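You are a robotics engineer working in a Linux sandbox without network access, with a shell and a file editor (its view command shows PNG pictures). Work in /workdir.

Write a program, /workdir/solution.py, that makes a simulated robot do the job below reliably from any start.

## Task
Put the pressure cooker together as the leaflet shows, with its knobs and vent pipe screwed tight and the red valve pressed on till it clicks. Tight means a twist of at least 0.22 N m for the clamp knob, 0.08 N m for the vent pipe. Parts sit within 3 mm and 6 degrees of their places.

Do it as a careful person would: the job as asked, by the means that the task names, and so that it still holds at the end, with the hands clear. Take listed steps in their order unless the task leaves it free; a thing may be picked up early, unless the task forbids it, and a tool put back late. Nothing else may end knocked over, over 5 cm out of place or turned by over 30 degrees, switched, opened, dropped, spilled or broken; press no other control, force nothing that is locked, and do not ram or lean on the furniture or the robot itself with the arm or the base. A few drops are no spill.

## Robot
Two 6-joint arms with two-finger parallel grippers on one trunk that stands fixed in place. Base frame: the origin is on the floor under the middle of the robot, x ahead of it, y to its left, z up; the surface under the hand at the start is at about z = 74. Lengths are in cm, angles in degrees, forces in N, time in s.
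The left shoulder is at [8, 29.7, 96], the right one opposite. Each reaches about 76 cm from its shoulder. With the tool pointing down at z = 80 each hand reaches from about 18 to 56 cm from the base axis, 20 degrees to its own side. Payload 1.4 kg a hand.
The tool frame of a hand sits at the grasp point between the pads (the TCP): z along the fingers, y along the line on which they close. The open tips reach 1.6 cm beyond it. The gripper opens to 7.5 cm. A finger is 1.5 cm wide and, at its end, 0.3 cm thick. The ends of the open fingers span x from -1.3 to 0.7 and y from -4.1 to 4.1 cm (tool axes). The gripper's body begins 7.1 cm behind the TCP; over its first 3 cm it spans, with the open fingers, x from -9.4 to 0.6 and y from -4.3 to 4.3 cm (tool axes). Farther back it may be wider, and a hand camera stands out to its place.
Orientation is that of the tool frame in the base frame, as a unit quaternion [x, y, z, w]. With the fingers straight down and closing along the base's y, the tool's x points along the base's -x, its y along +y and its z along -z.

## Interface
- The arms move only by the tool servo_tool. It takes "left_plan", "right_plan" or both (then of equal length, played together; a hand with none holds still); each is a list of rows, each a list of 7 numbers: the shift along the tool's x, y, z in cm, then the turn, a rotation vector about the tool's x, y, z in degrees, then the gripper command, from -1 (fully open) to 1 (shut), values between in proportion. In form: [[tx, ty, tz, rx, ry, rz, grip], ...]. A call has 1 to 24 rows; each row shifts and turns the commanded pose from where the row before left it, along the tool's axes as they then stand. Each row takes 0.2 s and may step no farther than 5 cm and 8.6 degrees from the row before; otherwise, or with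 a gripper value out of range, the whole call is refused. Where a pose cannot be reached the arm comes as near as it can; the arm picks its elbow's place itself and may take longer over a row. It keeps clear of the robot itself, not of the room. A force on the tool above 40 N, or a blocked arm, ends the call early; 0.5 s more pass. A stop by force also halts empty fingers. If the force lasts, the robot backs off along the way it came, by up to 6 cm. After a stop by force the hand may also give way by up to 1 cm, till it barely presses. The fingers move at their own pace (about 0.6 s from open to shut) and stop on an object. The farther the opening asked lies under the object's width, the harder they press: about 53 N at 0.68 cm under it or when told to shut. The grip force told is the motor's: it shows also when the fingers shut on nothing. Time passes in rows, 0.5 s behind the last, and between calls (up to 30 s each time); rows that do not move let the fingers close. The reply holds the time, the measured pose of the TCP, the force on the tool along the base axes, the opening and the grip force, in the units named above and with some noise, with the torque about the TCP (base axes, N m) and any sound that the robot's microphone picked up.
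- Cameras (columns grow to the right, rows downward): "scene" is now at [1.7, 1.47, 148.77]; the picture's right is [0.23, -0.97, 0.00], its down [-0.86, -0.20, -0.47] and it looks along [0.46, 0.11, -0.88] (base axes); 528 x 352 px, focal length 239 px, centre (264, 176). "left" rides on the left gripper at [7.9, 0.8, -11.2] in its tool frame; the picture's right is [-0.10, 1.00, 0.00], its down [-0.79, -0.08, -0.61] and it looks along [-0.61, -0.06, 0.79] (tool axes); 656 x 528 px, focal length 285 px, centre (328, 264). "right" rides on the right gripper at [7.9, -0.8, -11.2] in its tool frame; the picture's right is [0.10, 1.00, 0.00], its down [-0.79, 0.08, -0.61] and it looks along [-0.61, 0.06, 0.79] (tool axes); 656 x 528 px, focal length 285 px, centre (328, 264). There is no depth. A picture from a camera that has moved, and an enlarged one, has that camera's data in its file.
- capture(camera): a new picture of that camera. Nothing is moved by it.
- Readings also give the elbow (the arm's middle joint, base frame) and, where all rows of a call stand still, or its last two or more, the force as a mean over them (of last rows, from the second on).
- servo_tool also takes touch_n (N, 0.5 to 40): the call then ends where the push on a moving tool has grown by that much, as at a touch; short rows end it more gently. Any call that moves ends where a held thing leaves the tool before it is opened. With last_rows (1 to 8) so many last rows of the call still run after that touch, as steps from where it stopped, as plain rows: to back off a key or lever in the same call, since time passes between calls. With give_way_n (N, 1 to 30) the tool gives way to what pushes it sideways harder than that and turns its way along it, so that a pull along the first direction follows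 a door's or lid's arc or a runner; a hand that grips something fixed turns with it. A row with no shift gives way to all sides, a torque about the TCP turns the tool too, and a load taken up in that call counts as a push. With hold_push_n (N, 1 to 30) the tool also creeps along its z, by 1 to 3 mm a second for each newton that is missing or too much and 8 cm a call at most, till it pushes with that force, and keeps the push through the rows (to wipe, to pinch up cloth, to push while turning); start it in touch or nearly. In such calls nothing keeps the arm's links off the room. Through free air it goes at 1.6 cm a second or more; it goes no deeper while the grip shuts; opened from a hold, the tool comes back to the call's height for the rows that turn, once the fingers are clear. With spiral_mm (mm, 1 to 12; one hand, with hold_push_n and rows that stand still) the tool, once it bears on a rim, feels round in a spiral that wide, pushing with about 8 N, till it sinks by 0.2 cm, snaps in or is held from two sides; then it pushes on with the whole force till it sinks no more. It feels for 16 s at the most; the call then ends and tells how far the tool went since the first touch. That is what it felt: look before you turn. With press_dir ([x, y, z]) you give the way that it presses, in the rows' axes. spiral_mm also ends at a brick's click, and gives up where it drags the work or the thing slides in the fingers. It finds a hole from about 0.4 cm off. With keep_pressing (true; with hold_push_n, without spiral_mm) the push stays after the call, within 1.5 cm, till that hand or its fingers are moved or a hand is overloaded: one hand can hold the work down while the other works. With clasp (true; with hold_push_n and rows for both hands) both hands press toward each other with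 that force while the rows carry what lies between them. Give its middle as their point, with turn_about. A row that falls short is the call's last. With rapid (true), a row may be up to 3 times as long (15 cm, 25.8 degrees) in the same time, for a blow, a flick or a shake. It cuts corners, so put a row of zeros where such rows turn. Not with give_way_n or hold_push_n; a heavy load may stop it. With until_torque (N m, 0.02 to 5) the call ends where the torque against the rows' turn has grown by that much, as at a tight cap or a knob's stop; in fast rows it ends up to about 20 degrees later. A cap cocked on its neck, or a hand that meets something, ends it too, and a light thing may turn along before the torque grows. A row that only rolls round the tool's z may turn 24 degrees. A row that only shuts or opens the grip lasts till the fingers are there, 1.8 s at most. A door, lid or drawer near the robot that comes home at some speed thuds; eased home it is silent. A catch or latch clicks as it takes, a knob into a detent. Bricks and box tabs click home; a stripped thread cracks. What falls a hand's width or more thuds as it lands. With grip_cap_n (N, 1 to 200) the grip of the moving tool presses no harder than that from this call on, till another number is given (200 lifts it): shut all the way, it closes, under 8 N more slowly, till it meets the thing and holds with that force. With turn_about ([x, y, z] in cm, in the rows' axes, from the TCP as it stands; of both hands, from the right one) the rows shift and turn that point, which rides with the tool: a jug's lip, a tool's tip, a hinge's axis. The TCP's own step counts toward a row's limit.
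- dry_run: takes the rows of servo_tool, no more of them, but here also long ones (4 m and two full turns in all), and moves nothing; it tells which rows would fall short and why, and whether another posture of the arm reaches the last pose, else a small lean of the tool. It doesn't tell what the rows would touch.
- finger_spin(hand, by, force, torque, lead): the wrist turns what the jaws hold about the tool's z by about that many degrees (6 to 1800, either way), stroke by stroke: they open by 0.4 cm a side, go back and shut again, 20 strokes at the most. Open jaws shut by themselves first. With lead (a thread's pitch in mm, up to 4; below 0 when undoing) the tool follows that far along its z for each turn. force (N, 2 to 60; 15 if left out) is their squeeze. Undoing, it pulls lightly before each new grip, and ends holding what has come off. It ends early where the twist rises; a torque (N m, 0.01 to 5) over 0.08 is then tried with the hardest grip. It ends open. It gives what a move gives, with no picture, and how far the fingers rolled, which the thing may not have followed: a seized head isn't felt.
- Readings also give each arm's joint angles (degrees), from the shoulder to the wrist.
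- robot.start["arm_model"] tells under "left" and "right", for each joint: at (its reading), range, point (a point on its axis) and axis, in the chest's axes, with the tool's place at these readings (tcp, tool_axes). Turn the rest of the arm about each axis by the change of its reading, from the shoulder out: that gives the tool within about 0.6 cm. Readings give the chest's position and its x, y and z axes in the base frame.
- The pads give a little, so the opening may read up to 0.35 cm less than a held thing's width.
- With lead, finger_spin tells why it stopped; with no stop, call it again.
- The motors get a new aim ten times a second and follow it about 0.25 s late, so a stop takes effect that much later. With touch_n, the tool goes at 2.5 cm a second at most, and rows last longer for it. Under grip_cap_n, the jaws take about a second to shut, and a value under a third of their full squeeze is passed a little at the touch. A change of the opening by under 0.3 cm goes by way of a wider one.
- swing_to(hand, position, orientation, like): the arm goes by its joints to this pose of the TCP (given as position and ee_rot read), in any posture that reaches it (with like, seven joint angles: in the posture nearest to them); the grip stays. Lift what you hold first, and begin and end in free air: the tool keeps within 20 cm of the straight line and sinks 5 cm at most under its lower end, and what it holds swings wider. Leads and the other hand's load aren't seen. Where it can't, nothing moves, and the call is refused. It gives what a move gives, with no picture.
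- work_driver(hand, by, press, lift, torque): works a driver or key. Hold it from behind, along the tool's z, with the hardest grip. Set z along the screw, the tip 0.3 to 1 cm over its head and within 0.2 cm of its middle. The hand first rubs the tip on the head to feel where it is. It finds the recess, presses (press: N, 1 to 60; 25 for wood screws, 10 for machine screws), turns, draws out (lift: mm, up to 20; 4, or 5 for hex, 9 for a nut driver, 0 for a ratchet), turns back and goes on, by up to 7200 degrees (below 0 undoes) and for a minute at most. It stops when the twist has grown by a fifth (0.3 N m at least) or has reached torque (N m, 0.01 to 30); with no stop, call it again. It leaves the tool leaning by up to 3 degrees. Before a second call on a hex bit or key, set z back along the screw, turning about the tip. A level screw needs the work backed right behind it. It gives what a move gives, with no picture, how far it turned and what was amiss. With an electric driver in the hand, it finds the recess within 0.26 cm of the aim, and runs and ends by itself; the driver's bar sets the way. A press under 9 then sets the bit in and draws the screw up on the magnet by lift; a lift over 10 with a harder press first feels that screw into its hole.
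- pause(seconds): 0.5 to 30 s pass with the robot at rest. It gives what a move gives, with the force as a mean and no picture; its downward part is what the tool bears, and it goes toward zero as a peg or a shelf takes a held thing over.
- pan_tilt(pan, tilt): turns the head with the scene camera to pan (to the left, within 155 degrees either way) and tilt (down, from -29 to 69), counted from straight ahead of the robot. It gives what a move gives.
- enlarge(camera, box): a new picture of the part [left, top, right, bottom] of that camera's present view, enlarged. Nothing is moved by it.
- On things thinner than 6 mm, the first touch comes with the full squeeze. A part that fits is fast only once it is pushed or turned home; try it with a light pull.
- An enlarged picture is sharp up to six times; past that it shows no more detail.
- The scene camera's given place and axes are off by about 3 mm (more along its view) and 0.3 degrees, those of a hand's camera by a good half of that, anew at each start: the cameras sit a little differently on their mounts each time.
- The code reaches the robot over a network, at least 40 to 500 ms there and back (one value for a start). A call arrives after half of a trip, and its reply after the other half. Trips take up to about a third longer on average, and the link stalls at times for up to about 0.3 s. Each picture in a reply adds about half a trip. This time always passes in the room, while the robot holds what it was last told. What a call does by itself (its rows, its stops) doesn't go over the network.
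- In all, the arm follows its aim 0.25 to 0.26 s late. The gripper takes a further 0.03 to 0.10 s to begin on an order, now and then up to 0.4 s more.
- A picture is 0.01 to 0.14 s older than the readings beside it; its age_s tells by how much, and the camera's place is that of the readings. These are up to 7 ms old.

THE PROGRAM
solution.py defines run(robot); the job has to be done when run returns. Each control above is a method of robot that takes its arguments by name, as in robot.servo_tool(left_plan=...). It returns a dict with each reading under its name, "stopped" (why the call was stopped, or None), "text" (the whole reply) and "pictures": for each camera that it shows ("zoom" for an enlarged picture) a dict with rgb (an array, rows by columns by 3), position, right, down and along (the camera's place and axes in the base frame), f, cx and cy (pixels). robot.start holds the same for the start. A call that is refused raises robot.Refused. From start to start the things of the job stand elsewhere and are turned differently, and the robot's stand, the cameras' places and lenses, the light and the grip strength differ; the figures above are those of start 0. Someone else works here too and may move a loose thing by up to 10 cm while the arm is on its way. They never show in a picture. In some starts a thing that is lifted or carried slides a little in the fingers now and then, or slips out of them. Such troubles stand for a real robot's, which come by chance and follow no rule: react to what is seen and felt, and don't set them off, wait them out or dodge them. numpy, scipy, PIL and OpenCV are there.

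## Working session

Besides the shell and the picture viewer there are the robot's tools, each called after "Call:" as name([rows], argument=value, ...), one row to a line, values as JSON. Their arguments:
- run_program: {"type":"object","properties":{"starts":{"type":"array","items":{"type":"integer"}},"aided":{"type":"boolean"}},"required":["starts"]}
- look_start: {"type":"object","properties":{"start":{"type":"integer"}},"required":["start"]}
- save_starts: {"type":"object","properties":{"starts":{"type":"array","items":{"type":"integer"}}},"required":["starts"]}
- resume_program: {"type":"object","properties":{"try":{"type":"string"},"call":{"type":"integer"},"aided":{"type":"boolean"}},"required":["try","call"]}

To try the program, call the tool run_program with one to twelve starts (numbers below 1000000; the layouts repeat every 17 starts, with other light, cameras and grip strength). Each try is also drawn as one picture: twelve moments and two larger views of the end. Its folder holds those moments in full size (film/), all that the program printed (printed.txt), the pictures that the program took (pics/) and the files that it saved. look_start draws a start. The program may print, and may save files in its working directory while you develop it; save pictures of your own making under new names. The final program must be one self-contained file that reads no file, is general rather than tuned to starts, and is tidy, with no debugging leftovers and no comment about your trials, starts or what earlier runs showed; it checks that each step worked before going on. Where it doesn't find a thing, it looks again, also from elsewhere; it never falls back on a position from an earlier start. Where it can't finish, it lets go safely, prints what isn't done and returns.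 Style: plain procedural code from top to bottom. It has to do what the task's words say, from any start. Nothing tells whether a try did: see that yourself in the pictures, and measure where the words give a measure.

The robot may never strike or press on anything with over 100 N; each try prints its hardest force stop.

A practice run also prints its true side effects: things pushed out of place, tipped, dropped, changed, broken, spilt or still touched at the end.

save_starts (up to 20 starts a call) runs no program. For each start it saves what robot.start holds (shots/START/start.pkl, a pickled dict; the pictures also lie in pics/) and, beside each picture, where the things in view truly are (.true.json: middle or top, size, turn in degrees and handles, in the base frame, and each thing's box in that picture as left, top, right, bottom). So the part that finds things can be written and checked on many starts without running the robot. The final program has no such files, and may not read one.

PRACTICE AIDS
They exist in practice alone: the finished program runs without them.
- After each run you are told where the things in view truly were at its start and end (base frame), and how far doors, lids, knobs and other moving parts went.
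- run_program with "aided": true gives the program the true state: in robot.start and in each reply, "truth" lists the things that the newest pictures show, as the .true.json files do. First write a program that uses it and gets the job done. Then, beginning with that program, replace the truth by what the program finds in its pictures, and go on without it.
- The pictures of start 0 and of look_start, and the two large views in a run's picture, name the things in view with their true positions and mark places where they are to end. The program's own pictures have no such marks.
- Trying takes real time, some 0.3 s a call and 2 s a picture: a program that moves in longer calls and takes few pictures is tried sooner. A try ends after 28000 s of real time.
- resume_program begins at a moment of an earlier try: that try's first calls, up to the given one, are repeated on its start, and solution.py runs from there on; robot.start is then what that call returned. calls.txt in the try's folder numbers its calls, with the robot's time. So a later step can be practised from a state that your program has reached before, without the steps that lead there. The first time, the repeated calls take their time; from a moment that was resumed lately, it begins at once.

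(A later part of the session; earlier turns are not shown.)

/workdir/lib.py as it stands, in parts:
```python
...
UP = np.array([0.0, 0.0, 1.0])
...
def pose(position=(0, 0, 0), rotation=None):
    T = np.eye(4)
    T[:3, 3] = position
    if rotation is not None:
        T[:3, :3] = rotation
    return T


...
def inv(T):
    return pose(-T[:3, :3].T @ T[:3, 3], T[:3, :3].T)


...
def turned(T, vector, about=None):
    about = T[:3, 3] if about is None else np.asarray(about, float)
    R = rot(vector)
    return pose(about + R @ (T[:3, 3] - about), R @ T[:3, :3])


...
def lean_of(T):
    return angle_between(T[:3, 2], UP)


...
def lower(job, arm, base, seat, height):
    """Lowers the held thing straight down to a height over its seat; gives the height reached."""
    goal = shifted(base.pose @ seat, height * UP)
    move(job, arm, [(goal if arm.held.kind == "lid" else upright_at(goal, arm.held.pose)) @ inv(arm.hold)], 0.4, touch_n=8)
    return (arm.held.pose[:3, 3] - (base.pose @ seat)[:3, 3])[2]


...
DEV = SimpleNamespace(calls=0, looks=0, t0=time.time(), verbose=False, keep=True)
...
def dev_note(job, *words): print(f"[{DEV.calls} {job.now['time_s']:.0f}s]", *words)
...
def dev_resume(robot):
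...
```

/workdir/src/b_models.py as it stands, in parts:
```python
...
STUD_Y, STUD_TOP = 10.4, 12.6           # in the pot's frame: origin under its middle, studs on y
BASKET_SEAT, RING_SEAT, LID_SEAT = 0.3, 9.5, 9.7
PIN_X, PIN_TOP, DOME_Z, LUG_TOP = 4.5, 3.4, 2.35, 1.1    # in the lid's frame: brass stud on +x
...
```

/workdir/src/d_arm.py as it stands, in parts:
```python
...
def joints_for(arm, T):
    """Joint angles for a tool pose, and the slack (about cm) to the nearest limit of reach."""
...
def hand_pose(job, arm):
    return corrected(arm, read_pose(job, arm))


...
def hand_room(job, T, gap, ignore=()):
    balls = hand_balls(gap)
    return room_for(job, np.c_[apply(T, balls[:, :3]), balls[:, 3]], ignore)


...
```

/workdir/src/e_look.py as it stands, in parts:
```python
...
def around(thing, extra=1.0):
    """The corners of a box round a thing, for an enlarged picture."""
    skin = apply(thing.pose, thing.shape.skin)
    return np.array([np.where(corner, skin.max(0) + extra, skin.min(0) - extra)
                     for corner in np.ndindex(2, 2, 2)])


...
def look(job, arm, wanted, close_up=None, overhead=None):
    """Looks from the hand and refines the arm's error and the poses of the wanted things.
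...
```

```bash
cd /workdir && cat src/d_arm.py
```

```text
# ---------------------------------------------------------------- the arms

UPPER_ARM, FOREARM, FOREARM_BEND, WRIST_LINK = 26.4, 25.23, 13.75, 7.38
WRIST_TO_TCP = np.array([4.38, 0.0, 16.65])
# Spread of the unknown differences between where a hand is read and where it is: joint offsets,
# sag, tilt and shift of the arm's foot, shift of the tool, and a part that each move renews.
ERROR_SPREAD = np.array([1, 1.5, 2, 1.5, 1.5, 3.5] + [0.8] * 3 + [0.5] * 2 + [0.4] * 3
                        + [0.15] * 3 + [0.1] * 3 + [0.35] * 3)


class Unfinished(Exception):
    """The job cannot go on."""


def make_arm(start, side):
    model = start["arm_model"][side]
    chest = np.array(start["chest position"])
    foot = chest + [*model["point"][0][:2], model["point"][1][2]]
    tool = pose(start[f"{side}_position"], Rotation.from_quat(start[f"{side}_ee_rot"]).as_matrix())
    return SimpleNamespace(side=side, sign=1 if side == "left" else -1, foot=foot,
                           camera=inv(tool) @ make_view(start["pictures"][side]).pose,
                           error=np.zeros(len(ERROR_SPREAD)), spread=np.diag(ERROR_SPREAD ** 2),
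                           aim=tool, droop=np.zeros(6), grip=-1.0, held=None, hold=None)


def joints_for(arm, T):
    """Joint angles for a tool pose, and the slack (about cm) to the nearest limit of reach."""
    wrist = T[:3, 3] - T[:3, :3] @ WRIST_TO_TCP - arm.foot
    swing = heading(wrist)
    M = rot([0, 0, -swing]) @ T[:3, :3]
    pitch = np.arctan2(M[0, 2], M[2, 2]) % (2 * np.pi)
    out = np.hypot(wrist[0], wrist[1]) - 2 - WRIST_LINK * np.sin(pitch)
    up = wrist[2] - WRIST_LINK * np.cos(pitch)
    span = np.hypot(out, up)
    bend = np.arccos(np.clip((span ** 2 - UPPER_ARM ** 2 - FOREARM ** 2)
                             / (2 * UPPER_ARM * FOREARM), -1, 1))
    shoulder = np.arctan2(out, up) - np.arctan2(FOREARM * np.sin(bend),
                                                UPPER_ARM + FOREARM * np.cos(bend))
    shoulder, elbow = np.degrees(shoulder), np.degrees(bend) + FOREARM_BEND
    q = np.array([swing, shoulder, elbow, np.degrees(pitch) - shoulder - elbow,
                  -np.degrees(np.arcsin(np.clip(M[1, 2], -1, 1))),
                  np.degrees(np.arctan2(M[1, 0], M[1, 1]))])
    free = min(110 - abs(q[0]), 88 + q[1], 170 - q[2], 88 - abs(q[3]), 88 - abs(q[4]), 118 - abs(q[5]))
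    return q, min(UPPER_ARM + FOREARM - span, free / 4)


def chain(arm, q):
    """The tool pose at these joint angles, with a point and the axis of each joint."""
    base = rot([0, 0, q[0]])
    points = [arm.foot, arm.foot + 2 * base[:, 0]]
    for length, angle in ((UPPER_ARM, q[1]), (FOREARM, q[1] + q[2] - FOREARM_BEND),
                          (WRIST_LINK, sum(q[1:4]))):
        points.append(points[-1] + length * (base @ rot([0, angle, 0]))[:, 2])
    wrist = base @ rot([0, sum(q[1:4]), 0]) @ rot([q[4], 0, 0])
    R = wrist @ rot([0, 0, q[5]])
    axes = np.array([UP, base[:, 1], base[:, 1], base[:, 1], wrist[:, 0], R[:, 2]])
    return pose(points[-1] + R @ WRIST_TO_TCP, R), np.array(points + points[-1:]), axes


def error_terms(arm, T):
    """How each unknown of the arm's error shifts (cm) and turns (radians) the tool at T."""
    _, points, axes = chain(arm, joints_for(arm, T)[0])
    points, axes = np.vstack([points, arm.foot, arm.foot]), np.vstack([axes, np.eye(3)[:2]])
    turns = np.radians(np.c_[np.cross(axes, T[:3, 3] - points), axes].T)
    levers = (np.cross(T[:3, 3] - 12 * T[:3, 2] - points, -UP) * axes).sum(1) / 40
    shifts = np.eye(6)[:, :3]
    return np.hstack([turns[:, :6], (turns * levers)[:, 1:4], turns[:, 6:], shifts,
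                      shifts @ T[:3, :3], shifts, np.radians(np.eye(6)[:, 3:])])


def corrected(arm, T, sign=1):
    """The true pose for a read one; with sign -1, the reading for a true pose."""
    return twisted(T, sign * error_terms(arm, T) @ arm.error)


def reading(job, arm, name):
    return np.array(job.now[f"{arm.side}_{name}"], float)


def read_pose(job, arm):
    return pose(reading(job, arm, "position"), Rotation.from_quat(reading(job, arm, "ee_rot")).as_matrix())


def hand_pose(job, arm):
    return corrected(arm, read_pose(job, arm))


def gap_of(job, arm):
    return float(reading(job, arm, "finger_gap"))


def rows_through(poses, grip, step):
    """Rows that lead through the poses in steps of at most `step` cm and 8.2 degrees."""
    rows = []
    for A, B in zip(poses, poses[1:]):
        count = max(1, int(np.ceil(max(norm(B[:3, 3] - A[:3, 3]) / step,
                                       norm(rotvec(B @ inv(A))) / min(8.2, 4 * step)))))
        for k in range(count):
            change = inv(blend(A, B, k / count)) @ blend(A, B, (k + 1) / count)
            rows.append([*map(float, change[:3, 3]), *map(float, rotvec(change)), float(grip)])
    return rows


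def play(job, arm, rows, **options):
    """Runs rows and keeps track of the commanded pose; gives the reason of an early stop, or None."""
    before = read_pose(job, arm)
    for first in range(0, len(rows), 24):
        job.now = job.robot.servo_tool(**{f"{arm.side}_plan": rows[first:first + 24]}, **options)
        dev_call(job, arm, rows[first:first + 24])  # DEV
        for row in rows[first:first + 24]:
            arm.aim = arm.aim @ pose(row[:3], rot(row[3:6]))
        if job.now["stopped"] or "short" in job.now["text"] or "hold_push_n" in options:
            arm.aim = twisted(read_pose(job, arm), arm.droop)
        if job.now["stopped"]:
            break
    change = twist_between(before, read_pose(job, arm))
    kept = np.exp(-norm(change[:3]) / 15 - 1.5 * norm(change[3:]) - 0.1)
    fade = np.r_[np.ones(len(ERROR_SPREAD) - 6), np.full(6, kept)]
    arm.error = arm.error * fade
    arm.spread = arm.spread * np.outer(fade, fade) + np.diag((1 - fade ** 2) * ERROR_SPREAD ** 2)
    if arm.held:
        arm.held.pose = hand_pose(job, arm) @ arm.hold
    return job.now["stopped"]


def move(job, arm, targets, step=3.0, **options):
    """Commands the hand through true poses, in straight lines."""
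    poses = [arm.aim] + [twisted(corrected(arm, T, -1), arm.droop) for T in targets]
    return play(job, arm, rows_through(poses, arm.grip, step), **options)


def learn_droop(job, arm):
    """In free air: takes up by how much the soft joints leave the hand off its command."""
    miss = twist_between(read_pose(job, arm), arm.aim) - arm.droop
    arm.droop = arm.droop + miss * np.interp(norm(miss[:3]), (0.2, 0.6), (0.6, 0.9))


def settle(job, arm, target, within=0.12, tries=4, **options):
    """Moves through free air to a true pose and works off what the joints' friction leaves."""
    for _ in range(tries):
        stop = move(job, arm, [target], 1.5, **options)
        miss = twist_between(hand_pose(job, arm), target)
        if stop or (norm(miss[:2]) < within and abs(miss[2]) < 1.5 * within and norm(miss[3:]) < 0.02):
            return stop
        learn_droop(job, arm)
    return None


def set_gap(job, arm, gap, **options):
    arm.grip = float(np.clip(1 - 2 * gap / FULL_GAP, -1, 1))
    play(job, arm, [[0, 0, 0, 0, 0, 0, arm.grip]], **options)


def room_for(job, balls, ignore=(), table=True):
    """The least distance from balls (x, y, z, radius) to the things, the table and the robot."""
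    points, radii = balls[:, :3], balls[:, 3]
    beam = np.maximum(points[:, 0] - 15, points[:, 2] - 87)
    feet = np.hypot(points[:, 0] - 6, np.abs(points[:, 1]) - 30) - 6
    least = (np.min([beam, feet] + [points[:, 2] - TABLE_Z] * table, axis=0) - radii).min()
    for thing in job.things.values():
        near = np.linalg.norm(points - thing.pose[:3, 3], axis=1) - radii < thing.shape.size + 4
        if near.any() and thing not in ignore:
            least = min(least, (distance_to(thing, points[near]) - radii[near]).min())
    return float(least)


def hand_room(job, T, gap, ignore=()):
    balls = hand_balls(gap)
    return room_for(job, np.c_[apply(T, balls[:, :3]), balls[:, 3]], ignore)


def thing_room(job, thing, T, ignore=()):
    skin = apply(T, thing.shape.skin)
    return room_for(job, np.c_[skin, np.zeros(len(skin))], [thing, *ignore])


def by_joints(arm, A, B):
    """Poses after A up to B along which the joints turn evenly, each one row apart or less."""
    qa, qb = joints_for(arm, A)[0], joints_for(arm, B)[0]
    coarse = [chain(arm, qa + t * (qb - qa))[0] for t in np.linspace(0, 1, 9)]
    rows = max(max(norm(Q[:3, 3] - P[:3, 3]) / 3.9, norm(rotvec(Q @ inv(P))) / 8)
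               for P, Q in zip(coarse, coarse[1:]))
    count = int(8 * rows) + 1
    return [chain(arm, qa + (k + 1) / count * (qb - qa))[0] for k in range(count)]


def raised(arm, T, z):
    """A pose at height z or more over T, drawn in and leaning as far as the reach asks."""
    T = shifted(T, max(0, z - T[2, 3]) * UP)
    outward = toward(heading(T[:3, 3] - arm.foot))
    for _ in range(12):
        if joints_for(arm, T)[1] > 0.5:
            break
        T = shifted(turned(T, 2 * np.cross(outward, UP)), -0.4 * outward)
    return T


def travel(job, arm, target):
    """Takes the hand through free air to a true pose, no higher than the things in the way ask."""
    start, gap = hand_pose(job, arm), gap_of(job, arm)
    load = [arm.held] if arm.held else []

    def room(T):
        return min([hand_room(job, T, gap, load)] + [thing_room(job, t, T @ arm.hold) for t in load])

    at_start, at_end = room(start), room(target)
    best = None
    for z in (0, 82, 85, 88, 91, 94, 97, 100, 104):
        stations = [start] + [raised(arm, T, z) for T in (start, target) if T[2, 3] < z] + [target]
        path = [T for A, B in zip(stations, stations[1:]) for T in by_joints(arm, A, B)]
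        lack = 0.0
        for A, B in zip([start] + path, path):
            for T in (blend(A, B, 0.5), B):
                wanted = min(1.8, at_start + 0.25 * norm(T[:3, 3] - start[:3, 3]) - 0.2,
                             at_end + 0.25 * norm(T[:3, 3] - target[:3, 3]) - 0.2)
                lack = max(lack, wanted - room(T))
        if best is None or lack < best[0]:
            best = (lack, path)
        if lack <= 0:
            break
    dev_note(job, "travel", target[:3, 3], "via", z, "lack", round(best[0], 2))  # DEV
    if move(job, arm, best[1], 4.2):
        raise Unfinished("the arm met something on its way")
    learn_droop(job, arm)


def park(job, arm):
    """Takes an empty hand to its own side, out of the scene camera's way."""
    travel(job, arm, tool_pose(arm.foot + [6, 25 * arm.sign, 5], 76 * arm.sign, 0))
```

```bash
cd /workdir && cat src/e_look.py src/f_hand.py
```

```text
# ---------------------------------------------------------------- looking

SMALL_KINDS = ("knob", "vent", "valve", "weight")
LEAST_SCORE = 0.58


def enlarged(job, camera, view, points, margin=1.15):
    """An enlarged picture of the camera's present view that holds the points."""
    pixels = project(view, points)
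    middle = (pixels.min(0) + pixels.max(0)) / 2
    half = view.size * np.clip(margin * (np.ptp(pixels, axis=0) / view.size).max(), 1 / 6, 1) / 2
    middle = np.clip(middle, half, view.size - half)
    box = [int(round(v)) for v in (*(middle - half), *(middle + half))]
    zoom = make_view(job.robot.enlarge(camera=camera, box=box)["pictures"]["zoom"])
    dev_count(job)  # DEV
    zoom.pose = view.pose.copy()
    return zoom


def hide(view, points, grow=0.0):
    hull = cv2.convexHull(np.clip(project(view, points), -1e4, 1e4).astype(np.int32))
    cv2.fillConvexPoly(view.hidden, hull, 1)
    cv2.polylines(view.hidden, [hull], True, 1, max(1, int(2 * grow)))


def hide_hand(view, tool, gap, grow):
    body = [(x, y, z) for x in (-9.4, 0.7) for y in (-6.5, 6.5) for z in (-5.7, -11)]
    for corners in [body] + [finger_corners(gap, side) for side in SIDES]:
        hide(view, apply(tool, corners), grow)


def hide_arms(job, view):
    """Masks both arms in a view of the scene camera."""
    ball = unit(np.array(list(np.ndindex(3, 3, 3))) - 1.0)
    for arm in job.arms.values():
        tool = hand_pose(job, arm)
        joints = chain(arm, joints_for(arm, tool)[0])[1]
        links = [(joints[1], joints[2], 7), (joints[2], joints[3], 5.5), (joints[3], joints[4], 4.5),
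                 (joints[4], apply(tool, (-4.4, 0, -9)), 4),
                 (apply(tool, (0, 0, -13)), apply(tool, (8.6, 0, -12.2)), 3)]
        for a, b, radius in links:
            hide(view, np.vstack([a + radius * ball, b + radius * ball]))
        hide_hand(view, tool, gap_of(job, arm), 0.003 * view.f)


def scene_view(job, points):
    view = enlarged(job, "scene", job.scene, points)
    hide_arms(job, view)
    return view


def hand_views(job, arm, close_up=None):
    """The hand camera's picture, and an enlarged one of some points, with the hand masked."""
    job.now = {**job.now, **job.robot.capture(camera=arm.side)}
    dev_count(job)  # DEV
    views = [make_view(job.now["pictures"][arm.side])]
    tool = corrected(arm, views[0].pose @ inv(arm.camera))
    views[0].pose = tool @ arm.camera
    if close_up is not None:
        views.append(enlarged(job, arm.side, views[0], close_up))
        views[1].fine = True
    for view in views:
        hide_hand(view, tool, gap_of(job, arm), 0.006 * view.f)
    return views


def around(thing, extra=1.0):
    """The corners of a box round a thing, for an enlarged picture."""
    skin = apply(thing.pose, thing.shape.skin)
    return np.array([np.where(corner, skin.max(0) + extra, skin.min(0) - extra)
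                     for corner in np.ndindex(2, 2, 2)])


def riders(job, thing):
    """A thing and all that is mounted on it."""
    return [thing] + [t for other in job.things.values() if other.on is thing for t in riders(job, other)]


def own_freedom(job, arm, thing):
    """The ways in which a thing may lie otherwise than it is thought to."""
    if arm and thing is arm.held:
        tool = thing.pose @ inv(arm.hold)
        return freedom([thing], np.array([1, 0.3, 1]) * thing.doubt + 0.02,
                       np.array([4, 15, 4] if thing.kind != "ring" else [10, 15, 10]) * thing.doubt + 0.2, tool, apply(tool, PAD))
    loose = thing.on is not None or thing.kind in SMALL_KINDS
    return freedom(riders(job, thing), np.array([1, 1, 0.6 if loose else 0.05]) * thing.doubt,
                   np.array([10 * loose, 10 * loose, 5]) * thing.doubt)


def borne_out(group):
    seen = sum(t.seen for t in group)
    return seen > 15 and sum(t.score * t.seen for t in group) > LEAST_SCORE * seen


def look(job, arm, wanted, close_up=None, overhead=None):
    """Looks from the hand and refines the arm's error and the poses of the wanted things.

    `close_up` and `overhead` are points to take in with an enlarged picture of the hand's camera
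    and of the scene camera.  Nothing is changed unless the pictures bear out all the wanted
    things; tells whether they do.
    """
    own = hand_views(job, arm, close_up)
    views = own + ([] if overhead is None else [scene_view(job, overhead)])
    tool = own[0].pose @ inv(arm.camera)
    if arm.held:
        arm.held.pose = tool @ arm.hold
    everything = list(job.things.values())
    free = wanted + [arm.held] * (arm.held is not None and arm.held not in wanted)
    things = [t for t in everything if t.kind == "board" or any(t in riders(job, f) for f in free)
              or (t.doubt < 0.3 and in_sight(own[0], apply(t.pose, t.shape.skin)).mean() > 0.2)]
    others = [t for t in everything if t not in things]
    terms = error_terms(arm, tool)
    basis = np.linalg.cholesky(terms @ arm.spread @ terms.T + np.diag([1e-4] * 3 + [1e-7] * 3))
    carried = own + [t for t in things if t is arm.held]

    def freedoms():
        return ([SimpleNamespace(members=carried, basis=basis, about=tool[:3, 3])]
                + [own_freedom(job, arm, t) for t in free])

    before = [m.pose for m in views + everything]  # DEV
    found, posterior = best_fit(views, things, others, freedoms, [riders(job, t) for t in wanted])
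    dev_look(job, arm, views, things, before, everything, found)  # DEV
    if not found:
        return False
    true_tool = own[0].pose @ inv(arm.camera)
    gain = arm.spread @ terms.T @ np.linalg.inv(basis @ basis.T)
    arm.error = arm.error + gain @ twist_between(tool, true_tool)
    arm.spread = arm.spread - gain @ basis @ (np.eye(6) - posterior[:6, :6]) @ basis.T @ gain.T
    for thing in wanted:
        thing.doubt = min(thing.doubt, 0.08)
    if arm.held:
        arm.hold = inv(true_tool) @ arm.held.pose
    return True


def best_fit(views, things, others, freedoms, groups, most=8):
    """Fits from several starting points till two agree; keeps the best if it bears out the groups."""
    members = views + things
    before = [m.pose for m in members]
    random = np.random.RandomState(0)
    fits = []
    while len(fits) < most:
        for member, was in zip(members, before):
            member.pose = was
        ways = freedoms()
        start = random.randn(6 * len(ways)) * (len(fits) > 1) * 0.8
        blur = (4, 2.5, 1.8, 1.3) if len(fits) == 1 else (10, 7, 5, 3.5, 2.5, 1.8, 1.3)
        merit, posterior = fit_edges(views, things, ways, blur, others, start)
        fits.append(SimpleNamespace(
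            merit=merit, posterior=posterior, found=all(map(borne_out, groups)),
            poses=[m.pose for m in members], scores=[(t.score, t.seen) for t in things]))
        fits.sort(key=lambda fit: -fit.merit)
        if len(fits) > 1 and fits[0].found and fits[1].merit > 0.985 * fits[0].merit:
            break
    DEV.fit = (len(fits), fits[0].poses)  # DEV
    for member, where in zip(members, fits[0].poses if fits[0].found else before):
        member.pose = where
    for thing, (score, seen) in zip(things, fits[0].scores):
        thing.score, thing.seen = score, seen
    return fits[0].found, fits[0].posterior


# ---------------------------------------------------------------- gripping and setting down

SPINS = np.arange(-180, 180, 7.5)
LEANS = np.arange(0, 51, 5.0)


class Lost(Exception):
    """A thing is not where it was thought to be."""


def grip_on(kind, spin, lean):
    """The tool's pose in a thing's own frame, with a pad on either side of where it is held."""
    T = tool_pose((0, 0, 0), spin, lean)
    point = GRIP_HEIGHT[kind] * UP - (RING_RADIUS * T[:3, 1] if kind == "ring" else 0)
    return shifted(T, point - T[:3, :3] @ PAD)


def ease_of(job, arm, T, gap, ignore, rise=4.0):
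    """How well a tool pose and the way down to it suit the arm; below 0 they do not."""
    slack = min(joints_for(arm, shifted(T, z * UP))[1] for z in (0, rise)) - 0.6
    if slack < 0:
        return slack - 1
    balls = hand_balls(gap)
    balls = np.c_[apply(T, balls[:, :3]), balls[:, 3]]
    bulk, fingers = balls[balls[:, 3] > 0], balls[balls[:, 3] == 0]
    board = job.things["board"]
    beside = room_for(job, np.vstack([fingers + [0, 0, z, 0] for z in (0.7, 2.5)]),
                      [*ignore, board], table=False)
    below = min(distance_to(board, fingers[:, :3]).min(), fingers[:, 2].min() - TABLE_Z)
    margins = np.array([0.4 * slack, room_for(job, bulk, ignore) - 0.6, beside - 0.3, 4 * below - 0.4])
    return margins.min() if margins.min() < 0 else np.minimum(margins, 1).prod()


def ease_table(job, arm, thing, where, gap, leans=LEANS, ignore=(), rise=4.0):
    """The ease of each grip (spin by lean) on a thing that stands at `where`."""
    table = np.zeros((len(SPINS), len(leans)))
    for i, j in np.ndindex(table.shape):
        T = where @ grip_on(thing.kind, SPINS[i], leans[j])
        table[i, j] = ease_of(job, arm, T, gap, [thing, *ignore], rise)
        if table[i, j] > 0:
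            aside = abs(wrap(heading(T[:3, 1]) - 90 - heading(where[:3, 3] - arm.foot)))
            table[i, j] *= 1 - 0.002 * aside - 0.005 * abs(180 - lean_of(T) - 15)
            table[i, j] *= 1 - 0.8 * hidden_share(job, thing, where, apply(T, arm.camera[:3, 3]))
    return table


def hidden_share(job, thing, where, eye):
    """How much of a small thing at `where` the other things hide from the eye."""
    if thing.kind not in SMALL_KINDS:
        return 0.0
    across = unit(np.cross(eye - where[:3, 3], UP))
    points = np.array([apply(where, z * UP) + s * across for z in (0.5, 1.5) for s in (-0.7, 0, 0.7)])
    hidden = np.zeros(len(points), bool)
    for other in job.things.values():
        if other is not thing and norm(other.pose[:3, 3] - where[:3, 3]) < other.shape.size + 8:
            back = inv(other.pose)
            hidden |= covered(other.shape, apply(back, points), apply(back, eye))
    return hidden.mean()


def best_grip(thing, here, there, leans=LEANS):
    """The ease of the best grip for both ends of a carry, that grip, and the spin on the way."""
    if thing.kind == "lid":
        both = np.where(np.minimum(here, there) > 0, here * there, np.minimum(here, there))
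        i, j = np.unravel_index(both.argmax(), both.shape)
        return both[i, j], grip_on("lid", SPINS[i], leans[j]), pose()
    least = np.minimum(here.max(0), there.max(0))
    both = np.where(least > 0, here.max(0) * there.max(0), least)
    j = both.argmax()
    first, last = SPINS[here[:, j].argmax()], SPINS[there[:, j].argmax()]
    return both[j], grip_on(thing.kind, first, leans[j]), level_pose((0, 0, 0), last - first)


def opening_for(kind, spare=0.7):
    return min(FULL_GAP, GRIP_WIDTH[kind] + 2 * spare)


def holds(job, arm):
    return abs(gap_of(job, arm) - GRIP_WIDTH[arm.held.kind] + 0.1) < 0.4


def let_go(job, arm, spare=0.7):
    if arm.held:
        arm.held.doubt = 0.2
    thing, arm.held = arm.held, None
    set_gap(job, arm, gap_of(job, arm) + 2 * spare)
    return thing


def rise(job, arm, height):
    here = hand_pose(job, arm)
    return move(job, arm, [raised(arm, here, here[2, 3] + height)], 1.5)


def pick(job, arm, thing, grip):
    """Takes a thing with the given grip and lifts it clear."""
    small = thing.kind in SMALL_KINDS
    set_gap(job, arm, opening_for(thing.kind))
    travel(job, arm, raised(arm, thing.pose @ grip, (thing.pose @ grip)[2, 3] + 5))
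    for height in (2.5 + (thing.kind == "vent"), 0):
        thing.doubt = max(thing.doubt, 0.4)
        if not look(job, arm, [thing], around(thing) if small else None):
            raise Lost(thing)
        if settle(job, arm, shifted(thing.pose @ grip, height * UP), touch_n=12):
            rise(job, arm, 5)
            raise Lost(thing)
    if look(job, arm, [thing]):
        settle(job, arm, thing.pose @ grip, within=0.15, touch_n=12)
    dev_report(job, [thing.kind])  # DEV
    before = hand_pose(job, arm)
    set_gap(job, arm, 0)
    arm.held, arm.hold = thing, inv(before) @ thing.pose
    arm.hold[1, 3] = inv(grip)[1, 3]
    if thing.kind == "ring":
        arm.hold = inv(shifted(grip, (inv(arm.hold) - grip)[2, 3] * UP))
    thing.on, thing.doubt = None, 0.25
    rise(job, arm, 3)
    learn_droop(job, arm)
    dev_note(job, "picked", thing.kind, "gap", gap_of(job, arm))  # DEV
    check_hold(job, arm)


def check_hold(job, arm):
    """Makes sure that the thing is still in the fingers, and sees how it lies there."""
    thing = arm.held
    for doubt in (0.25, 0.6):
        thing.doubt = doubt
        if holds(job, arm) and look(job, arm, [thing]):
            dev_note(job, "hold", inv(arm.hold)[:3, 3], "lean", 180 - lean_of(inv(arm.hold)))  # DEV
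            return
    raise Lost(thing)


def upright_at(seat, like):
    """The seat's pose, spun about its axis to come as near as it can to the pose `like`."""
    return shifted(turned(like, turn_onto(like[:3, 2], seat[:3, 2])), seat[:3, 3] - like[:3, 3])


def line_up(job, arm, base, seat, height, within=0.12):
    """Holds the thing at a height over its seat on the base, by sight."""
    thing = arm.held
    for attempt in range(5):
        goal = shifted(base.pose @ seat, height * UP)
        if thing.kind != "lid":
            goal = upright_at(goal, thing.pose)
        miss = twist_between(goal, thing.pose)
        dev_note(job, "line_up", thing.kind, height, "miss", miss[:3], np.degrees(miss[3:]))  # DEV
        if attempt and norm(miss[:2]) < within and abs(miss[2]) < 0.3 and norm(miss[3:]) < 0.02:
            return
        settle(job, arm, goal @ inv(arm.hold), within, touch_n=8)
        look_at_work(job, arm, base)


def look_at_work(job, arm, base, doubt=0.1):
    """Sees the held thing and the base that it goes on, from the hand and from above."""
    thing, pot = arm.held, job.things["pot"]
    if not holds(job, arm):
        raise Lost(thing)
    close_up = around(thing, 1.5) if thing.kind in SMALL_KINDS else None
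    overhead = np.vstack([apply(pot.pose, pot.shape.skin), apply(thing.pose, thing.shape.skin)])
    for spread in (doubt, 0.5):
        thing.doubt, pot.doubt = max(spread, 0.15), spread
        if look(job, arm, [thing, pot], close_up, overhead):
            return
    check_hold(job, arm)
    raise Lost(pot)
```

```bash
cd /workdir && cat src/h_steps.py src/y_dev.py exp/m1.py build.py
```

```text
# ---------------------------------------------------------------- the steps of the job

def draw_pot(job, arm, goal):
    """Slides the pot over the board, with the shut fingers hooked inside its rim."""
    pot = job.things["pot"]
    set_gap(job, arm, 0)
    for _ in range(4):
        if norm(goal - pot.pose[:3, 3]) < 1.2:
            return
        for height in (4, 2.5):
            way = goal - pot.pose[:3, 3]
            inside = pot.pose[:3, 3] + 3.5 * unit(way) + (RING_SEAT - 0.8) * UP
            hooks = [tool_pose(inside, heading(inside - arm.foot), lean) for lean in LEANS[2:]]
            hook = next((T for T in hooks if joints_for(arm, shifted(T, 4 * UP))[1] > 1), hooks[-1])
            travel(job, arm, shifted(hook, height * UP))
            pot.doubt = max(pot.doubt, 0.4)
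            if not look(job, arm, [pot]):
                raise Lost(pot)
        free = next((d for d in np.arange(0, 6, 0.1) if hand_room(job, shifted(hook, d * unit(way)), 0) < 0.1), 4)
        if move(job, arm, [hook], 1.0, touch_n=10):
            raise Lost(pot)
        end = shifted(hook, way + free * unit(way))
        move(job, arm, [end], 0.8)
        move(job, arm, [shifted(end, (end - hand_pose(job, arm))[:3, 3] * [1, 1, 0])], 0.8)
        pot.pose, pot.doubt = shifted(pot.pose, (hand_pose(job, arm)[:3, 3] - end[:3, 3] + way) * [1, 1, 0]), 0.8
        back = shifted(hand_pose(job, arm), -2 * unit(way))
        move(job, arm, [back, shifted(back, 5 * UP)], 1.5)
        if not look(job, arm, [pot], overhead=around(pot)):
            raise Lost(pot)
        dev_report(job, ["pot"])  # DEV


def fetch(job, arm, thing, base, seat, height):
    """Picks a thing up and holds it at a height over its seat on the base."""
    here = ease_table(job, arm, thing, thing.pose, opening_for(thing.kind))
    there = ease_table(job, arm, thing, shifted(base.pose @ seat, 0.6 * UP * (thing.kind == "ring")), opening_for(thing.kind, 0.4), rise=height + 0.5)
    ease, grip, spin = best_grip(thing, here, there)
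    dev_note(job, "plan", thing.kind, round(ease, 2), "yaw", round(heading((thing.pose @ grip)[:3, 1]) - 90), "lean", round(180 - lean_of(grip)), "to yaw", round(heading((base.pose @ seat @ spin @ grip)[:3, 1]) - 90))  # DEV
    if ease < 0:
        raise Unfinished(f"no grip for the {thing.kind}")
    pick(job, arm, thing, grip)
    travel(job, arm, shifted(base.pose @ seat @ spin, (height + 1) * UP) @ inv(arm.hold))
    look_at_work(job, arm, base)
    line_up(job, arm, base, seat, height)


def lower(job, arm, base, seat, height):
    """Lowers the held thing straight down to a height over its seat; gives the height reached."""
    goal = shifted(base.pose @ seat, height * UP)
    move(job, arm, [(goal if arm.held.kind == "lid" else upright_at(goal, arm.held.pose)) @ inv(arm.hold)], 0.4, touch_n=8)
    return (arm.held.pose[:3, 3] - (base.pose @ seat)[:3, 3])[2]


# ---- development aids (not in the final program)
import os, pickle, time, copy
np.set_printoptions(precision=2, suppress=True, linewidth=170)
DEV = SimpleNamespace(calls=0, looks=0, t0=time.time(), verbose=False, keep=True)

def dev_count(job): DEV.calls += 1
def dev_note(job, *words): print(f"[{DEV.calls} {job.now['time_s']:.0f}s]", *words)
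def dev_call(job, arm, rows):
    DEV.calls += 1
    extra = [l for l in job.now['text'].split('\n') if not l.startswith(('left_', 'right_', 'time_s', 'chest', 'head pan', 'left joints', 'right joints'))]
    if job.now['stopped'] or extra or DEV.verbose:
        dev_note(job, 'call', len(rows), hand_pose(job, arm)[:3, 3], 'F', reading(job, arm, 'wrist_force'), 'T', reading(job, arm, 'wrist_torque'), 'gap', gap_of(job, arm), job.now['stopped'] or '', extra or '')
def dev_overlay(v, things, s=1):
    im = cv2.resize((255 * (v.rgb / 255.) ** .7).astype(np.uint8), None, fx=s, fy=s, interpolation=cv2.INTER_CUBIC)
    edge = cv2.resize(cv2.morphologyEx(v.hidden, cv2.MORPH_GRADIENT, np.ones((2, 2), np.uint8)), im.shape[1::-1], interpolation=cv2.INTER_NEAREST); im[edge > 0] = (90, 120, 255)
    for t in things:
        for u in project(v, visible_edges(v, t, things)[0]) * s:
            cv2.circle(im, (int((u[0] - .5) * 16), int((u[1] - .5) * 16)), 12, (0, 255, 0) if t.score > LEAST_SCORE else (255, 0, 255), -1, cv2.LINE_AA, 4)
    return im
def dev_save(name, ims):
    os.makedirs('looks', exist_ok=True)
    cv2.imwrite(f'looks/{DEV.calls:04d}_{name}.jpg', np.hstack(ims)[..., ::-1], [cv2.IMWRITE_JPEG_QUALITY, 85])
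def dev_truth(job):
    out = {}
    for o in job.now.get('truth') or []:
        out.setdefault({'pot': 'pot', 'basket': 'basket', 'ring': 'ring', 'lid': 'lid', 'weight': 'weight', 'knob': 'knob', 'pipe': 'vent', 'valve': 'valve', 'board': 'board'}.get(o['name'].split()[-1], 'x'), []).append(o)
    return out
def dev_look(job, arm, views, things, before, everything, found):
    tries, poses = DEV.fit
    now = [m.pose for m in views + things]
    for m, p in zip(views + things, poses): m.pose = p
    moved = {id(t): t.pose[:3, 3] - b[:3, 3] for t, b in zip(everything, before[len(views):])}
    T = views[0].pose @ inv(arm.camera); B = before[0] @ inv(arm.camera)
    dev_note(job, 'look', 'OK' if found else 'FAIL', tries, 'hand', T[:3, 3] - B[:3, 3], rotvec(T @ inv(B)), ' '.join(f"{t.kind}:{t.score:.2f}/{t.seen}" + (f"({norm(moved[id(t)]):.2f})" if norm(moved[id(t)]) > .1 else '') for t in things if t.seen))
    ims = [dev_overlay(v, things, 1)[::-1, ::-1] if v.size[1] > 400 else dev_overlay(v, things, 1.5) for v in views]
    dev_save(arm.side, [np.pad(i, ((0, max(0, 528 - len(i))), (0, 0), (0, 0)))[:528] for i in ims])
    if DEV.keep:
        pickle.dump(([(cv2.imencode('.jpg', v.rgb, [cv2.IMWRITE_JPEG_QUALITY, 97])[1], v.pose, v.f, v.centre, cv2.imencode('.png', v.hidden)[1], v.fine) for v in views], [(t.kind, t.pose, t in things, t is arm.held) for t in everything], job.now.get('truth'), T), open(f'looks/{DEV.calls:04d}.pkl', 'wb'))
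    for m, p in zip(views + things, now): m.pose = p
def dev_report(job, kinds):
    tr = dev_truth(job)
    for t in job.things.values():
        if t.kind in kinds and t.kind in tr:
            c = apply(t.pose, [0, 0, t.shape.skin[:, 2].max() / 2]); o = min(tr[t.kind], key=lambda o: norm(c - o['centre']))
            dev_note(job, '  TRUTH', t.kind, o['centre'], 'yaw', o['yaw'], 'tilt', o['tilt'], '| mine', c, round(heading(t.pose[:3, 0]) - 90, 1), round(lean_of(t.pose), 1))
class DevP(pickle.Pickler):
    def reducer_override(self, o):
        if isinstance(o, Thing): return (SimpleNamespace, (), dict(vars(o), shape=None))
        return NotImplemented
def dev_checkpoint(job, name):
    dev_note(job, '=== CHECKPOINT', name)
    state = {k: v for k, v in vars(job).items() if k not in ('robot', 'now')}
    with open(f'cp_{name}.pkl', 'wb') as f: DevP(f).dump((DEV.calls, state))
def dev_resume(robot):
    if robot.start['time_s'] < 0.5: return None
    DEV.calls, state = pickle.load(open(open('/workdir/resume.txt').read().strip(), 'rb'))
    job = SimpleNamespace(robot=robot, now=robot.start, **state)
    new = {}
    for n, t in job.things.items():
        new[id(t)] = T = Thing(t.kind, t.pose); vars(T).update({k: v for k, v in vars(t).items() if k != 'shape'}); T._old = t; job.things[n] = T
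    for t in job.things.values(): t.on = new.get(id(t.on)); del t._old
    for a in job.arms.values(): a.held = new.get(id(a.held))
    return job
def dev_scene(job):
    job.now = {**job.now, **job.robot.capture(camera="scene")}; dev_count(job)
    job.things = dev_things(job)
    job.scene = make_view(job.now['pictures']['scene'])
    T = list(job.things.values())
    views = [scene_view(job, around(t)) for t in T if t.kind in ('pot', 'ring', 'lid')] + [job.scene]
    fit_edges(views, T, [freedom(views, [.5] * 3, [.4] * 3)], (10, 7, 5, 3.5, 2.5, 1.8, 1.3))
    dev_save('scene', [dev_overlay(v, T) for v in views])
def dev_things(job):
    things = {}
    for kind, L in dev_truth(job).items():
        for k, o in enumerate(L):
            if kind == 'x': continue
            z = BOARD_Z if kind == 'board' else o['foot_top_z'][0]
            things[kind + (str(k) if kind == 'knob' else '')] = Thing(kind, level_pose([*o['centre'][:2], z], (o['yaw'] + 90) * (kind in ('pot', 'lid', 'board'))))
    if 'board' not in things: things['board'] = Thing('board', shifted(things['pot'].pose, [-2, -2, 0]))
    return things


def run(robot):
    job = SimpleNamespace(robot=robot, now=robot.start, arms={s: make_arm(robot.start, s) for s in ("left", "right")})
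    L, R = job.arms["left"], job.arms["right"]
    job.things = {}
    park(job, L); park(job, R)
    job.now = robot.pan_tilt(pan=10, tilt=54); dev_count(job)
    dev_scene(job)
    T = job.things
    print(list(T))
    pot = T["pot"]
    goal = np.array([max(T["board"].pose[0, 3] - 8.7, 48), 6.5, BOARD_Z])
    draw_pot(job, L, goal)
    park(job, L)
    dev_checkpoint(job, "pot")
    for name, arm, seat, heights in (("basket", R, BASKET_SEAT, (10.5, 2)), ("ring", R, RING_SEAT, (1.2,)), ("lid", L, LID_SEAT, (3.0,))):
        seat = pose(seat * UP)
        fetch(job, arm, T[name], pot, seat, heights[0])
        for h in heights[1:]:
            line_up(job, arm, pot, seat, h)
        dev_report(job, [name, "pot"])
        dev_note(job, "lowered to", lower(job, arm, pot, seat, 0.2 if name == 'ring' else -0.2), reading(job, arm, "wrist_force"))
        look(job, arm, [T[name], pot], overhead=around(pot)); dev_report(job, [name, "pot"])
        let_go(job, arm)
        T[name].on = pot
        rise(job, arm, 4)
        look(job, arm, [T[name], pot], overhead=around(pot)); dev_report(job, [name, "pot"])
        if name == "ring": park(job, R)
        dev_checkpoint(job, name)
    lid = T["lid"]
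    seat = pose([0, STUD_Y, LID_SEAT + LUG_TOP])
    fetch(job, L, T["knob0"], pot, seat, 2.4)
    dev_report(job, ["knob", "pot"])
    dev_checkpoint(job, "knob")
import glob,sys,re
final='--final' in sys.argv
main=[a for a in sys.argv[1:] if a.endswith('.py')]
files=sorted(glob.glob('/workdir/src/[a-x]_*.py'))+([] if final else ['/workdir/src/y_dev.py'])+(main or ['/workdir/src/z_main.py'])
s=''.join(open(f).read() for f in files)
if final: s=''.join(l for l in s.splitlines(True) if not l.rstrip().endswith('# DEV'))
compile(s,'solution.py','exec')
open('/workdir/solution.py' if '--lib' not in sys.argv else '/workdir/lib.py','w').write(s)
print(len(s.splitlines()),'lines')
```

```bash
cd /workdir && cat src/c_vision.py
```

```text
# ---------------------------------------------------------------- pictures and edge fitting

def make_view(picture):
    """A picture with its camera's pose (x right, y down, z along the view)."""
    axes = np.array([picture["right"], picture["down"], picture["along"]], float).T
    rgb = np.ascontiguousarray(picture["rgb"])
    return SimpleNamespace(
        rgb=rgb, pose=pose(picture["position"], Rotation.from_matrix(axes).as_matrix()),
        f=float(picture["f"]), centre=np.array([picture["cx"], picture["cy"]], float),
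        size=np.array(rgb.shape[1::-1]), hidden=np.zeros(rgb.shape[:2], np.uint8), fine=False,
        log=cv2.GaussianBlur(np.log(rgb.astype(np.float32) + 12), (0, 0), 0.8))


def project(view, points):
    local = apply(inv(view.pose), points)
    return view.centre + view.f * local[..., :2] / np.maximum(local[..., 2:], 0.05)


def rays(view, pixels):
    flat = (np.asarray(pixels, float) - view.centre) / view.f
    return np.concatenate([flat, np.ones(flat.shape[:-1] + (1,))], -1) @ view.pose[:3, :3].T


def on_level(view, pixels, z):
    eye, way = view.pose[:3, 3], rays(view, pixels)
    return eye + way * (z - eye[2]) / np.minimum(way[..., 2:], -1e-3)


def sample(image, pixels):
    """Interpolated values at an array (rows, columns, 2) of picture points."""
    at = (pixels - 0.5).astype(np.float32)
    return cv2.remap(image, at[..., 0], at[..., 1], cv2.INTER_LINEAR,
                     borderMode=cv2.BORDER_REPLICATE)


def in_sight(view, points):
    pixels = project(view, points)
    inside = np.all((pixels > 3) & (pixels < view.size - 3), axis=-1)
    column, row = np.moveaxis(np.clip(pixels, 0, view.size - 1).astype(int), -1, 0)
    return inside & (view.hidden[row, column] == 0)


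def line_points(a, b, spacing):
    count = int(np.clip(norm(b - a) / spacing, 2, 200))
    return a + (np.arange(count)[:, None] + 0.5) / count * (b - a), np.tile((b - a) / count, (count, 1))


def outline(shape, eye, spacing):
    """A shape's edges and contours as seen from `eye`, in its frame: points, and steps between."""
    pieces = []
    for x, y, radius, z in shape.circles:
        count = int(np.clip(6.3 * radius / spacing, 16, 200))
        a = np.arange(count) * 2 * np.pi / count
        pieces.append((np.c_[x + radius * np.cos(a), y + radius * np.sin(a), 0 * a + z],
                       np.c_[-np.sin(a), np.cos(a), 0 * a] * 2 * np.pi * radius / count))
    for x, y, radius, low, high in shape.walls:
        away = np.hypot(eye[0] - x, eye[1] - y)
        if away > radius * 1.05:
            for side in SIDES:
                angle = heading(eye - [x, y, 0]) + side * np.degrees(np.arccos(radius / away))
                foot = np.array([x, y, 0]) + radius * toward(angle)
                pieces.append(line_points(foot + low * UP, foot + high * UP, spacing))
    for a, b in shape.lines:
        pieces.append(line_points(np.array(a, float), np.array(b, float), spacing))
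    for middle, half, rounding in shape.blocks:
        for k, first, second in np.ndindex(3, 2, 2):
            signs = np.roll([0, 2 * first - 1, 2 * second - 1], k)
            centre, way = middle + signs * (half - rounding), np.eye(3)[k]
            if np.prod((signs * (eye - centre))[signs != 0]) < 0:
                out = unit(np.cross(way, eye - centre))
                centre = centre + rounding * out * np.sign(out @ signs)
                reach = way * (half[k] - rounding)
                pieces.append(line_points(centre - reach, centre + reach, spacing))
    return np.vstack([p[0] for p in pieces]), np.vstack([p[1] for p in pieces])


def covered(shape, points, eye):
    """Which points (in the shape's frame) the shape hides from `eye`."""
    way = eye - points
    start = 0.12 / np.linalg.norm(way, axis=1)[:, None]
    x, y, r0, z0, r1, z1 = shape.cones.T
    px, py, pz = points[:, :1] - x, points[:, 1:2] - y, points[:, 2:]
    dx, dy, dz = way[:, :1], way[:, 1:2], way[:, 2:]
    slope = (r1 - r0) / (z1 - z0)
    radius, growth = r0 + slope * (pz - z0) - 0.015, slope * dz
    a = dx * dx + dy * dy - growth * growth + 1e-12
    b = px * dx + py * dy - radius * growth
    root = b * b - a * (px * px + py * py - radius * radius)
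    hit = np.zeros(len(points), bool)
    for sign in (-1, 1):
        t = (-b + sign * np.sqrt(np.maximum(root, 0))) / a
        part = (pz + t * dz - z0) / (z1 - z0)
        hit |= ((root > 0) & (t > start) & (t < 1) & (part >= 0) & (part <= 1)).any(1)
    for middle, half, rounding in shape.blocks + shape.plates:
        ends = [(middle + s * (half - 0.02 - 0.4 * rounding) - points) / (way + 1e-12) for s in (-1, 1)]
        enter, leave = np.minimum(*ends).max(1), np.maximum(*ends).min(1)
        hit |= (enter < leave) & (leave > start[:, 0]) & (enter < 1)
    return hit


def visible_edges(view, thing, things, pixels_apart=5.0):
    """The points and directions, in the room, of the thing's edges that the view shows."""
    eye = view.pose[:3, 3]
    spacing = 0.6 * pixels_apart * max(norm(thing.pose[:3, 3] - eye), 10) / view.f
    points, steps = outline(thing.shape, apply(inv(thing.pose), eye), spacing)
    points, steps = apply(thing.pose, points), steps @ thing.pose[:3, :3].T
    lengths = np.linalg.norm(project(view, points + steps) - project(view, points), axis=1)
    marks = np.floor(np.cumsum(np.minimum(lengths / pixels_apart, 1)))
    keep = (np.diff(marks, prepend=0) > 0) & in_sight(view, points)
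    points, ways, keep = points[keep], unit(steps[keep]), keep[keep]
    sight = unit(points - eye)
    for other in things:
        offset = other.pose[:3, 3] - eye
        near = keep & (offset @ offset - (sight @ offset) ** 2 < other.shape.size ** 2)
        if near.any() and other.kind != "board":
            back = inv(other.pose)
            keep[near] = ~covered(other.shape, apply(back, points[near]), apply(back, eye))
    return points[keep], ways[keep]


def tinted(kind, log_colours):
    """From 0 to 1: how far these colours may be those of a thing of that kind."""
    weights, least = TINTS[kind]
    return np.clip((log_colours @ np.float32(weights) - least) / 0.12 + 0.5, 0, 1)


def edge_candidates(view, thing, points, ways, reach):
    """Looks across each model edge; gives its normal, and the offsets and strengths of edges.

    For a coloured thing, only edges with its colour on its own side count.
    """
    pixels = project(view, points)
    along = unit(project(view, points + 0.01 * ways) - pixels)
    normal = np.c_[-along[:, 1], along[:, 0]]
    core = apply(inv(thing.pose), points) * [1, 1, 0]
    core = apply(thing.pose, unit(core) * RING_RADIUS * (thing.kind == "ring") + thing.shape.middle)
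    inward = project(view, points + 0.01 * (core - points)) - pixels
    normal *= np.where((normal * inward).sum(1) < 0, -1, 1)[:, None]
    step = 0.5 if reach < 8 else 1.0
    offsets = np.arange(-int(reach / step) - 2, int(reach / step) + 5) * step
    line = pixels[:, None] + offsets[None, :, None] * normal[:, None]
    profile = sum(sample(view.log, line + k * along[:, None]) for k in (-1.5, 0, 1.5)) / 3
    slope = np.linalg.norm(profile[:, 2:-2] - profile[:, :-4], axis=2) / (2 * step)
    before, here, after = slope[:, :-2], slope[:, 1:-1], slope[:, 2:]
    peak = (here >= before) & (here > after)
    bend = np.where(peak, before - 2 * here + after, -1e9)
    strength = peak * np.clip((here - 0.03) / 0.12, 0, 1)
    if thing.kind in TINTS:
        strength = strength * tinted(thing.kind, profile[:, 6:] if step < 1 else profile[:, 4:-2])
    return normal, offsets[2:-4] + 0.5 * step * (before - after) / bend, strength


def freedom(members, shift, turn, axes=None, about=None):
    """Lets views and things move together, with these spreads along and about the axes."""
    axes = np.eye(3) if axes is None else axes[:3, :3]
    basis = np.zeros((6, 6))
    basis[:3, :3], basis[3:, 3:] = axes * np.asarray(shift), axes * np.radians(turn)
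    about = members[0].pose[:3, 3] if about is None else about
    return SimpleNamespace(members=members, basis=basis, about=np.array(about, float))


def edge_term(view, thing, things, freedoms, spread):
    """The edge candidates of a thing in a view, and how the freedoms move its edges there."""
    points, ways = visible_edges(view, thing, things, max(5.0, spread))
    if len(points) == 0:
        return thing, np.zeros((0, 6 * len(freedoms))), np.zeros((0, 1)), np.zeros((0, 1))
    normal, offset, strength = edge_candidates(view, thing, points, ways, max(3, 2.3 * spread))
    local = apply(inv(view.pose), points)
    pull = np.c_[normal, -(normal * local[:, :2]).sum(1) / local[:, 2]]
    pull = (pull * view.f / local[:, 2:]) @ view.pose[:3, :3].T
    jacobian = np.zeros((len(points), 6 * len(freedoms)))
    for k, f in enumerate(freedoms):
        sign = any(m is thing for m in f.members) - any(m is view for m in f.members)
        if sign:
            jacobian[:, 6 * k:6 * k + 6] = sign * np.c_[pull, np.cross(points - f.about, pull)] @ f.basis
    return thing, jacobian, offset, strength


def displace(freedoms, amounts):
    for f, amount in zip(freedoms, amounts.reshape(-1, 6)):
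        twist = f.basis @ amount
        for member in f.members:
            member.pose = shifted(turned(member.pose, np.degrees(twist[3:]), f.about), twist[:3])
        f.about = f.about + twist[:3]


def fit_edges(views, things, freedoms, blur, others=(), start=None):
    """Moves things and views within their freedoms till the models' edges meet the pictures'.

    `blur` lists how far (pixels) each round looks.  Each thing gets `score`, the share of its
    visible edges that the pictures bear out, and `seen`, their number.  Gives the fit's merit
    and the covariance left in the freedoms.
    """
    size = 6 * len(freedoms)
    total = np.zeros(size) if start is None else start.copy()
    displace(freedoms, total)
    for spread in blur:
        terms = []
        for view in views:
            if spread < 4 or not view.fine:
                terms += [edge_term(view, thing, [*things, *others], freedoms, spread) for thing in things]
        step = np.zeros(size)
        for _ in range(6):
            stiffness, force = np.eye(size), -(total + step)
            for thing in things:
                thing.score, thing.seen = 0.0, 0
            for thing, jacobian, offset, strength in terms:
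                miss = offset - (jacobian @ step)[:, None]
                weight = strength * np.exp(-0.5 * (miss / spread) ** 2)
                support = weight.sum(1)
                trust = support / (support + 0.15)
                gain = trust * 0.4 / spread ** 2
                stiffness += jacobian.T @ (jacobian * gain[:, None])
                force += jacobian.T @ (gain * (weight * miss).sum(1) / (support + 1e-9))
                thing.score += trust.sum()
                thing.seen += len(trust)
            step += np.linalg.solve(stiffness, force)
        total += step
        displace(freedoms, step)
    for thing in things:
        thing.score /= max(thing.seen, 1)
    return sum(t.score * t.seen for t in things) - 0.5 * total @ total, np.linalg.inv(stiffness)
```

```bash
cd /workdir
sed -i 's/"short" in job.now\["text"\]/"out of reach" in job.now["text"]/' src/d_arm.py
cat > exp/s1.py <<'E'


def run(robot):
    job = dev_resume(robot)
    L, R = job.arms["left"], job.arms["right"]
    T = job.things; pot = T["pot"]; knob = L.held
    seat = pose([0, STUD_Y, LID_SEAT + LUG_TOP])
    DEV.verbose = True
    print(job.now.get('truth'))
    def rep():
        look(job, L, [knob, pot], around(knob, 1.5))
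        dev_note(job, 'knob rel seat', (inv(pot.pose @ seat) @ knob.pose)[:3, 3], 'lean', lean_of(knob.pose))
        for o in job.now['truth']:
            if 'knob' in o['name'] or 'pot' in o['name']: print('    ', o)
    rep()
    print('lower', lower(job, L, pot, seat, 0.0))
    rep()
    print(job.now['text'])
    # yaw range
    H = hand_pose(job, L); c = knob.pose[:3, 3]
    for a in range(-150, 151, 15):
        Q = turned(H, a * UP, c)
        print(a, round(joints_for(L, Q)[1], 1), round(hand_room(job, Q, 4.5, [knob]), 2), joints_for(L, Q)[0])
E
python3 build.py exp/s1.py; echo /workdir/runs/011_start2/cp_knob.pkl > resume.txt; tail -5 runs/011_start2/calls.txt; ls shots/2 shots/2/pics; ls runs/011_start2
```

```text
1192 lines
146 170.7 s servo_tool
147 171.5 s servo_tool
148 171.6 s capture
149 171.7 s enlarge
150 171.9 s enlarge
shots/2:
pics
start.pkl

shots/2/pics:
000_left.json
000_left.png
000_left.true.json
000_right.json
000_right.png
000_right.true.json
000_scene.json
000_scene.png
000_scene.true.json
calls.txt
cp_basket.pkl
cp_knob.pkl
cp_lid.pkl
cp_pot.pkl
cp_ring.pkl
film
film.png
looks
pics
printed.txt
solution.py
```

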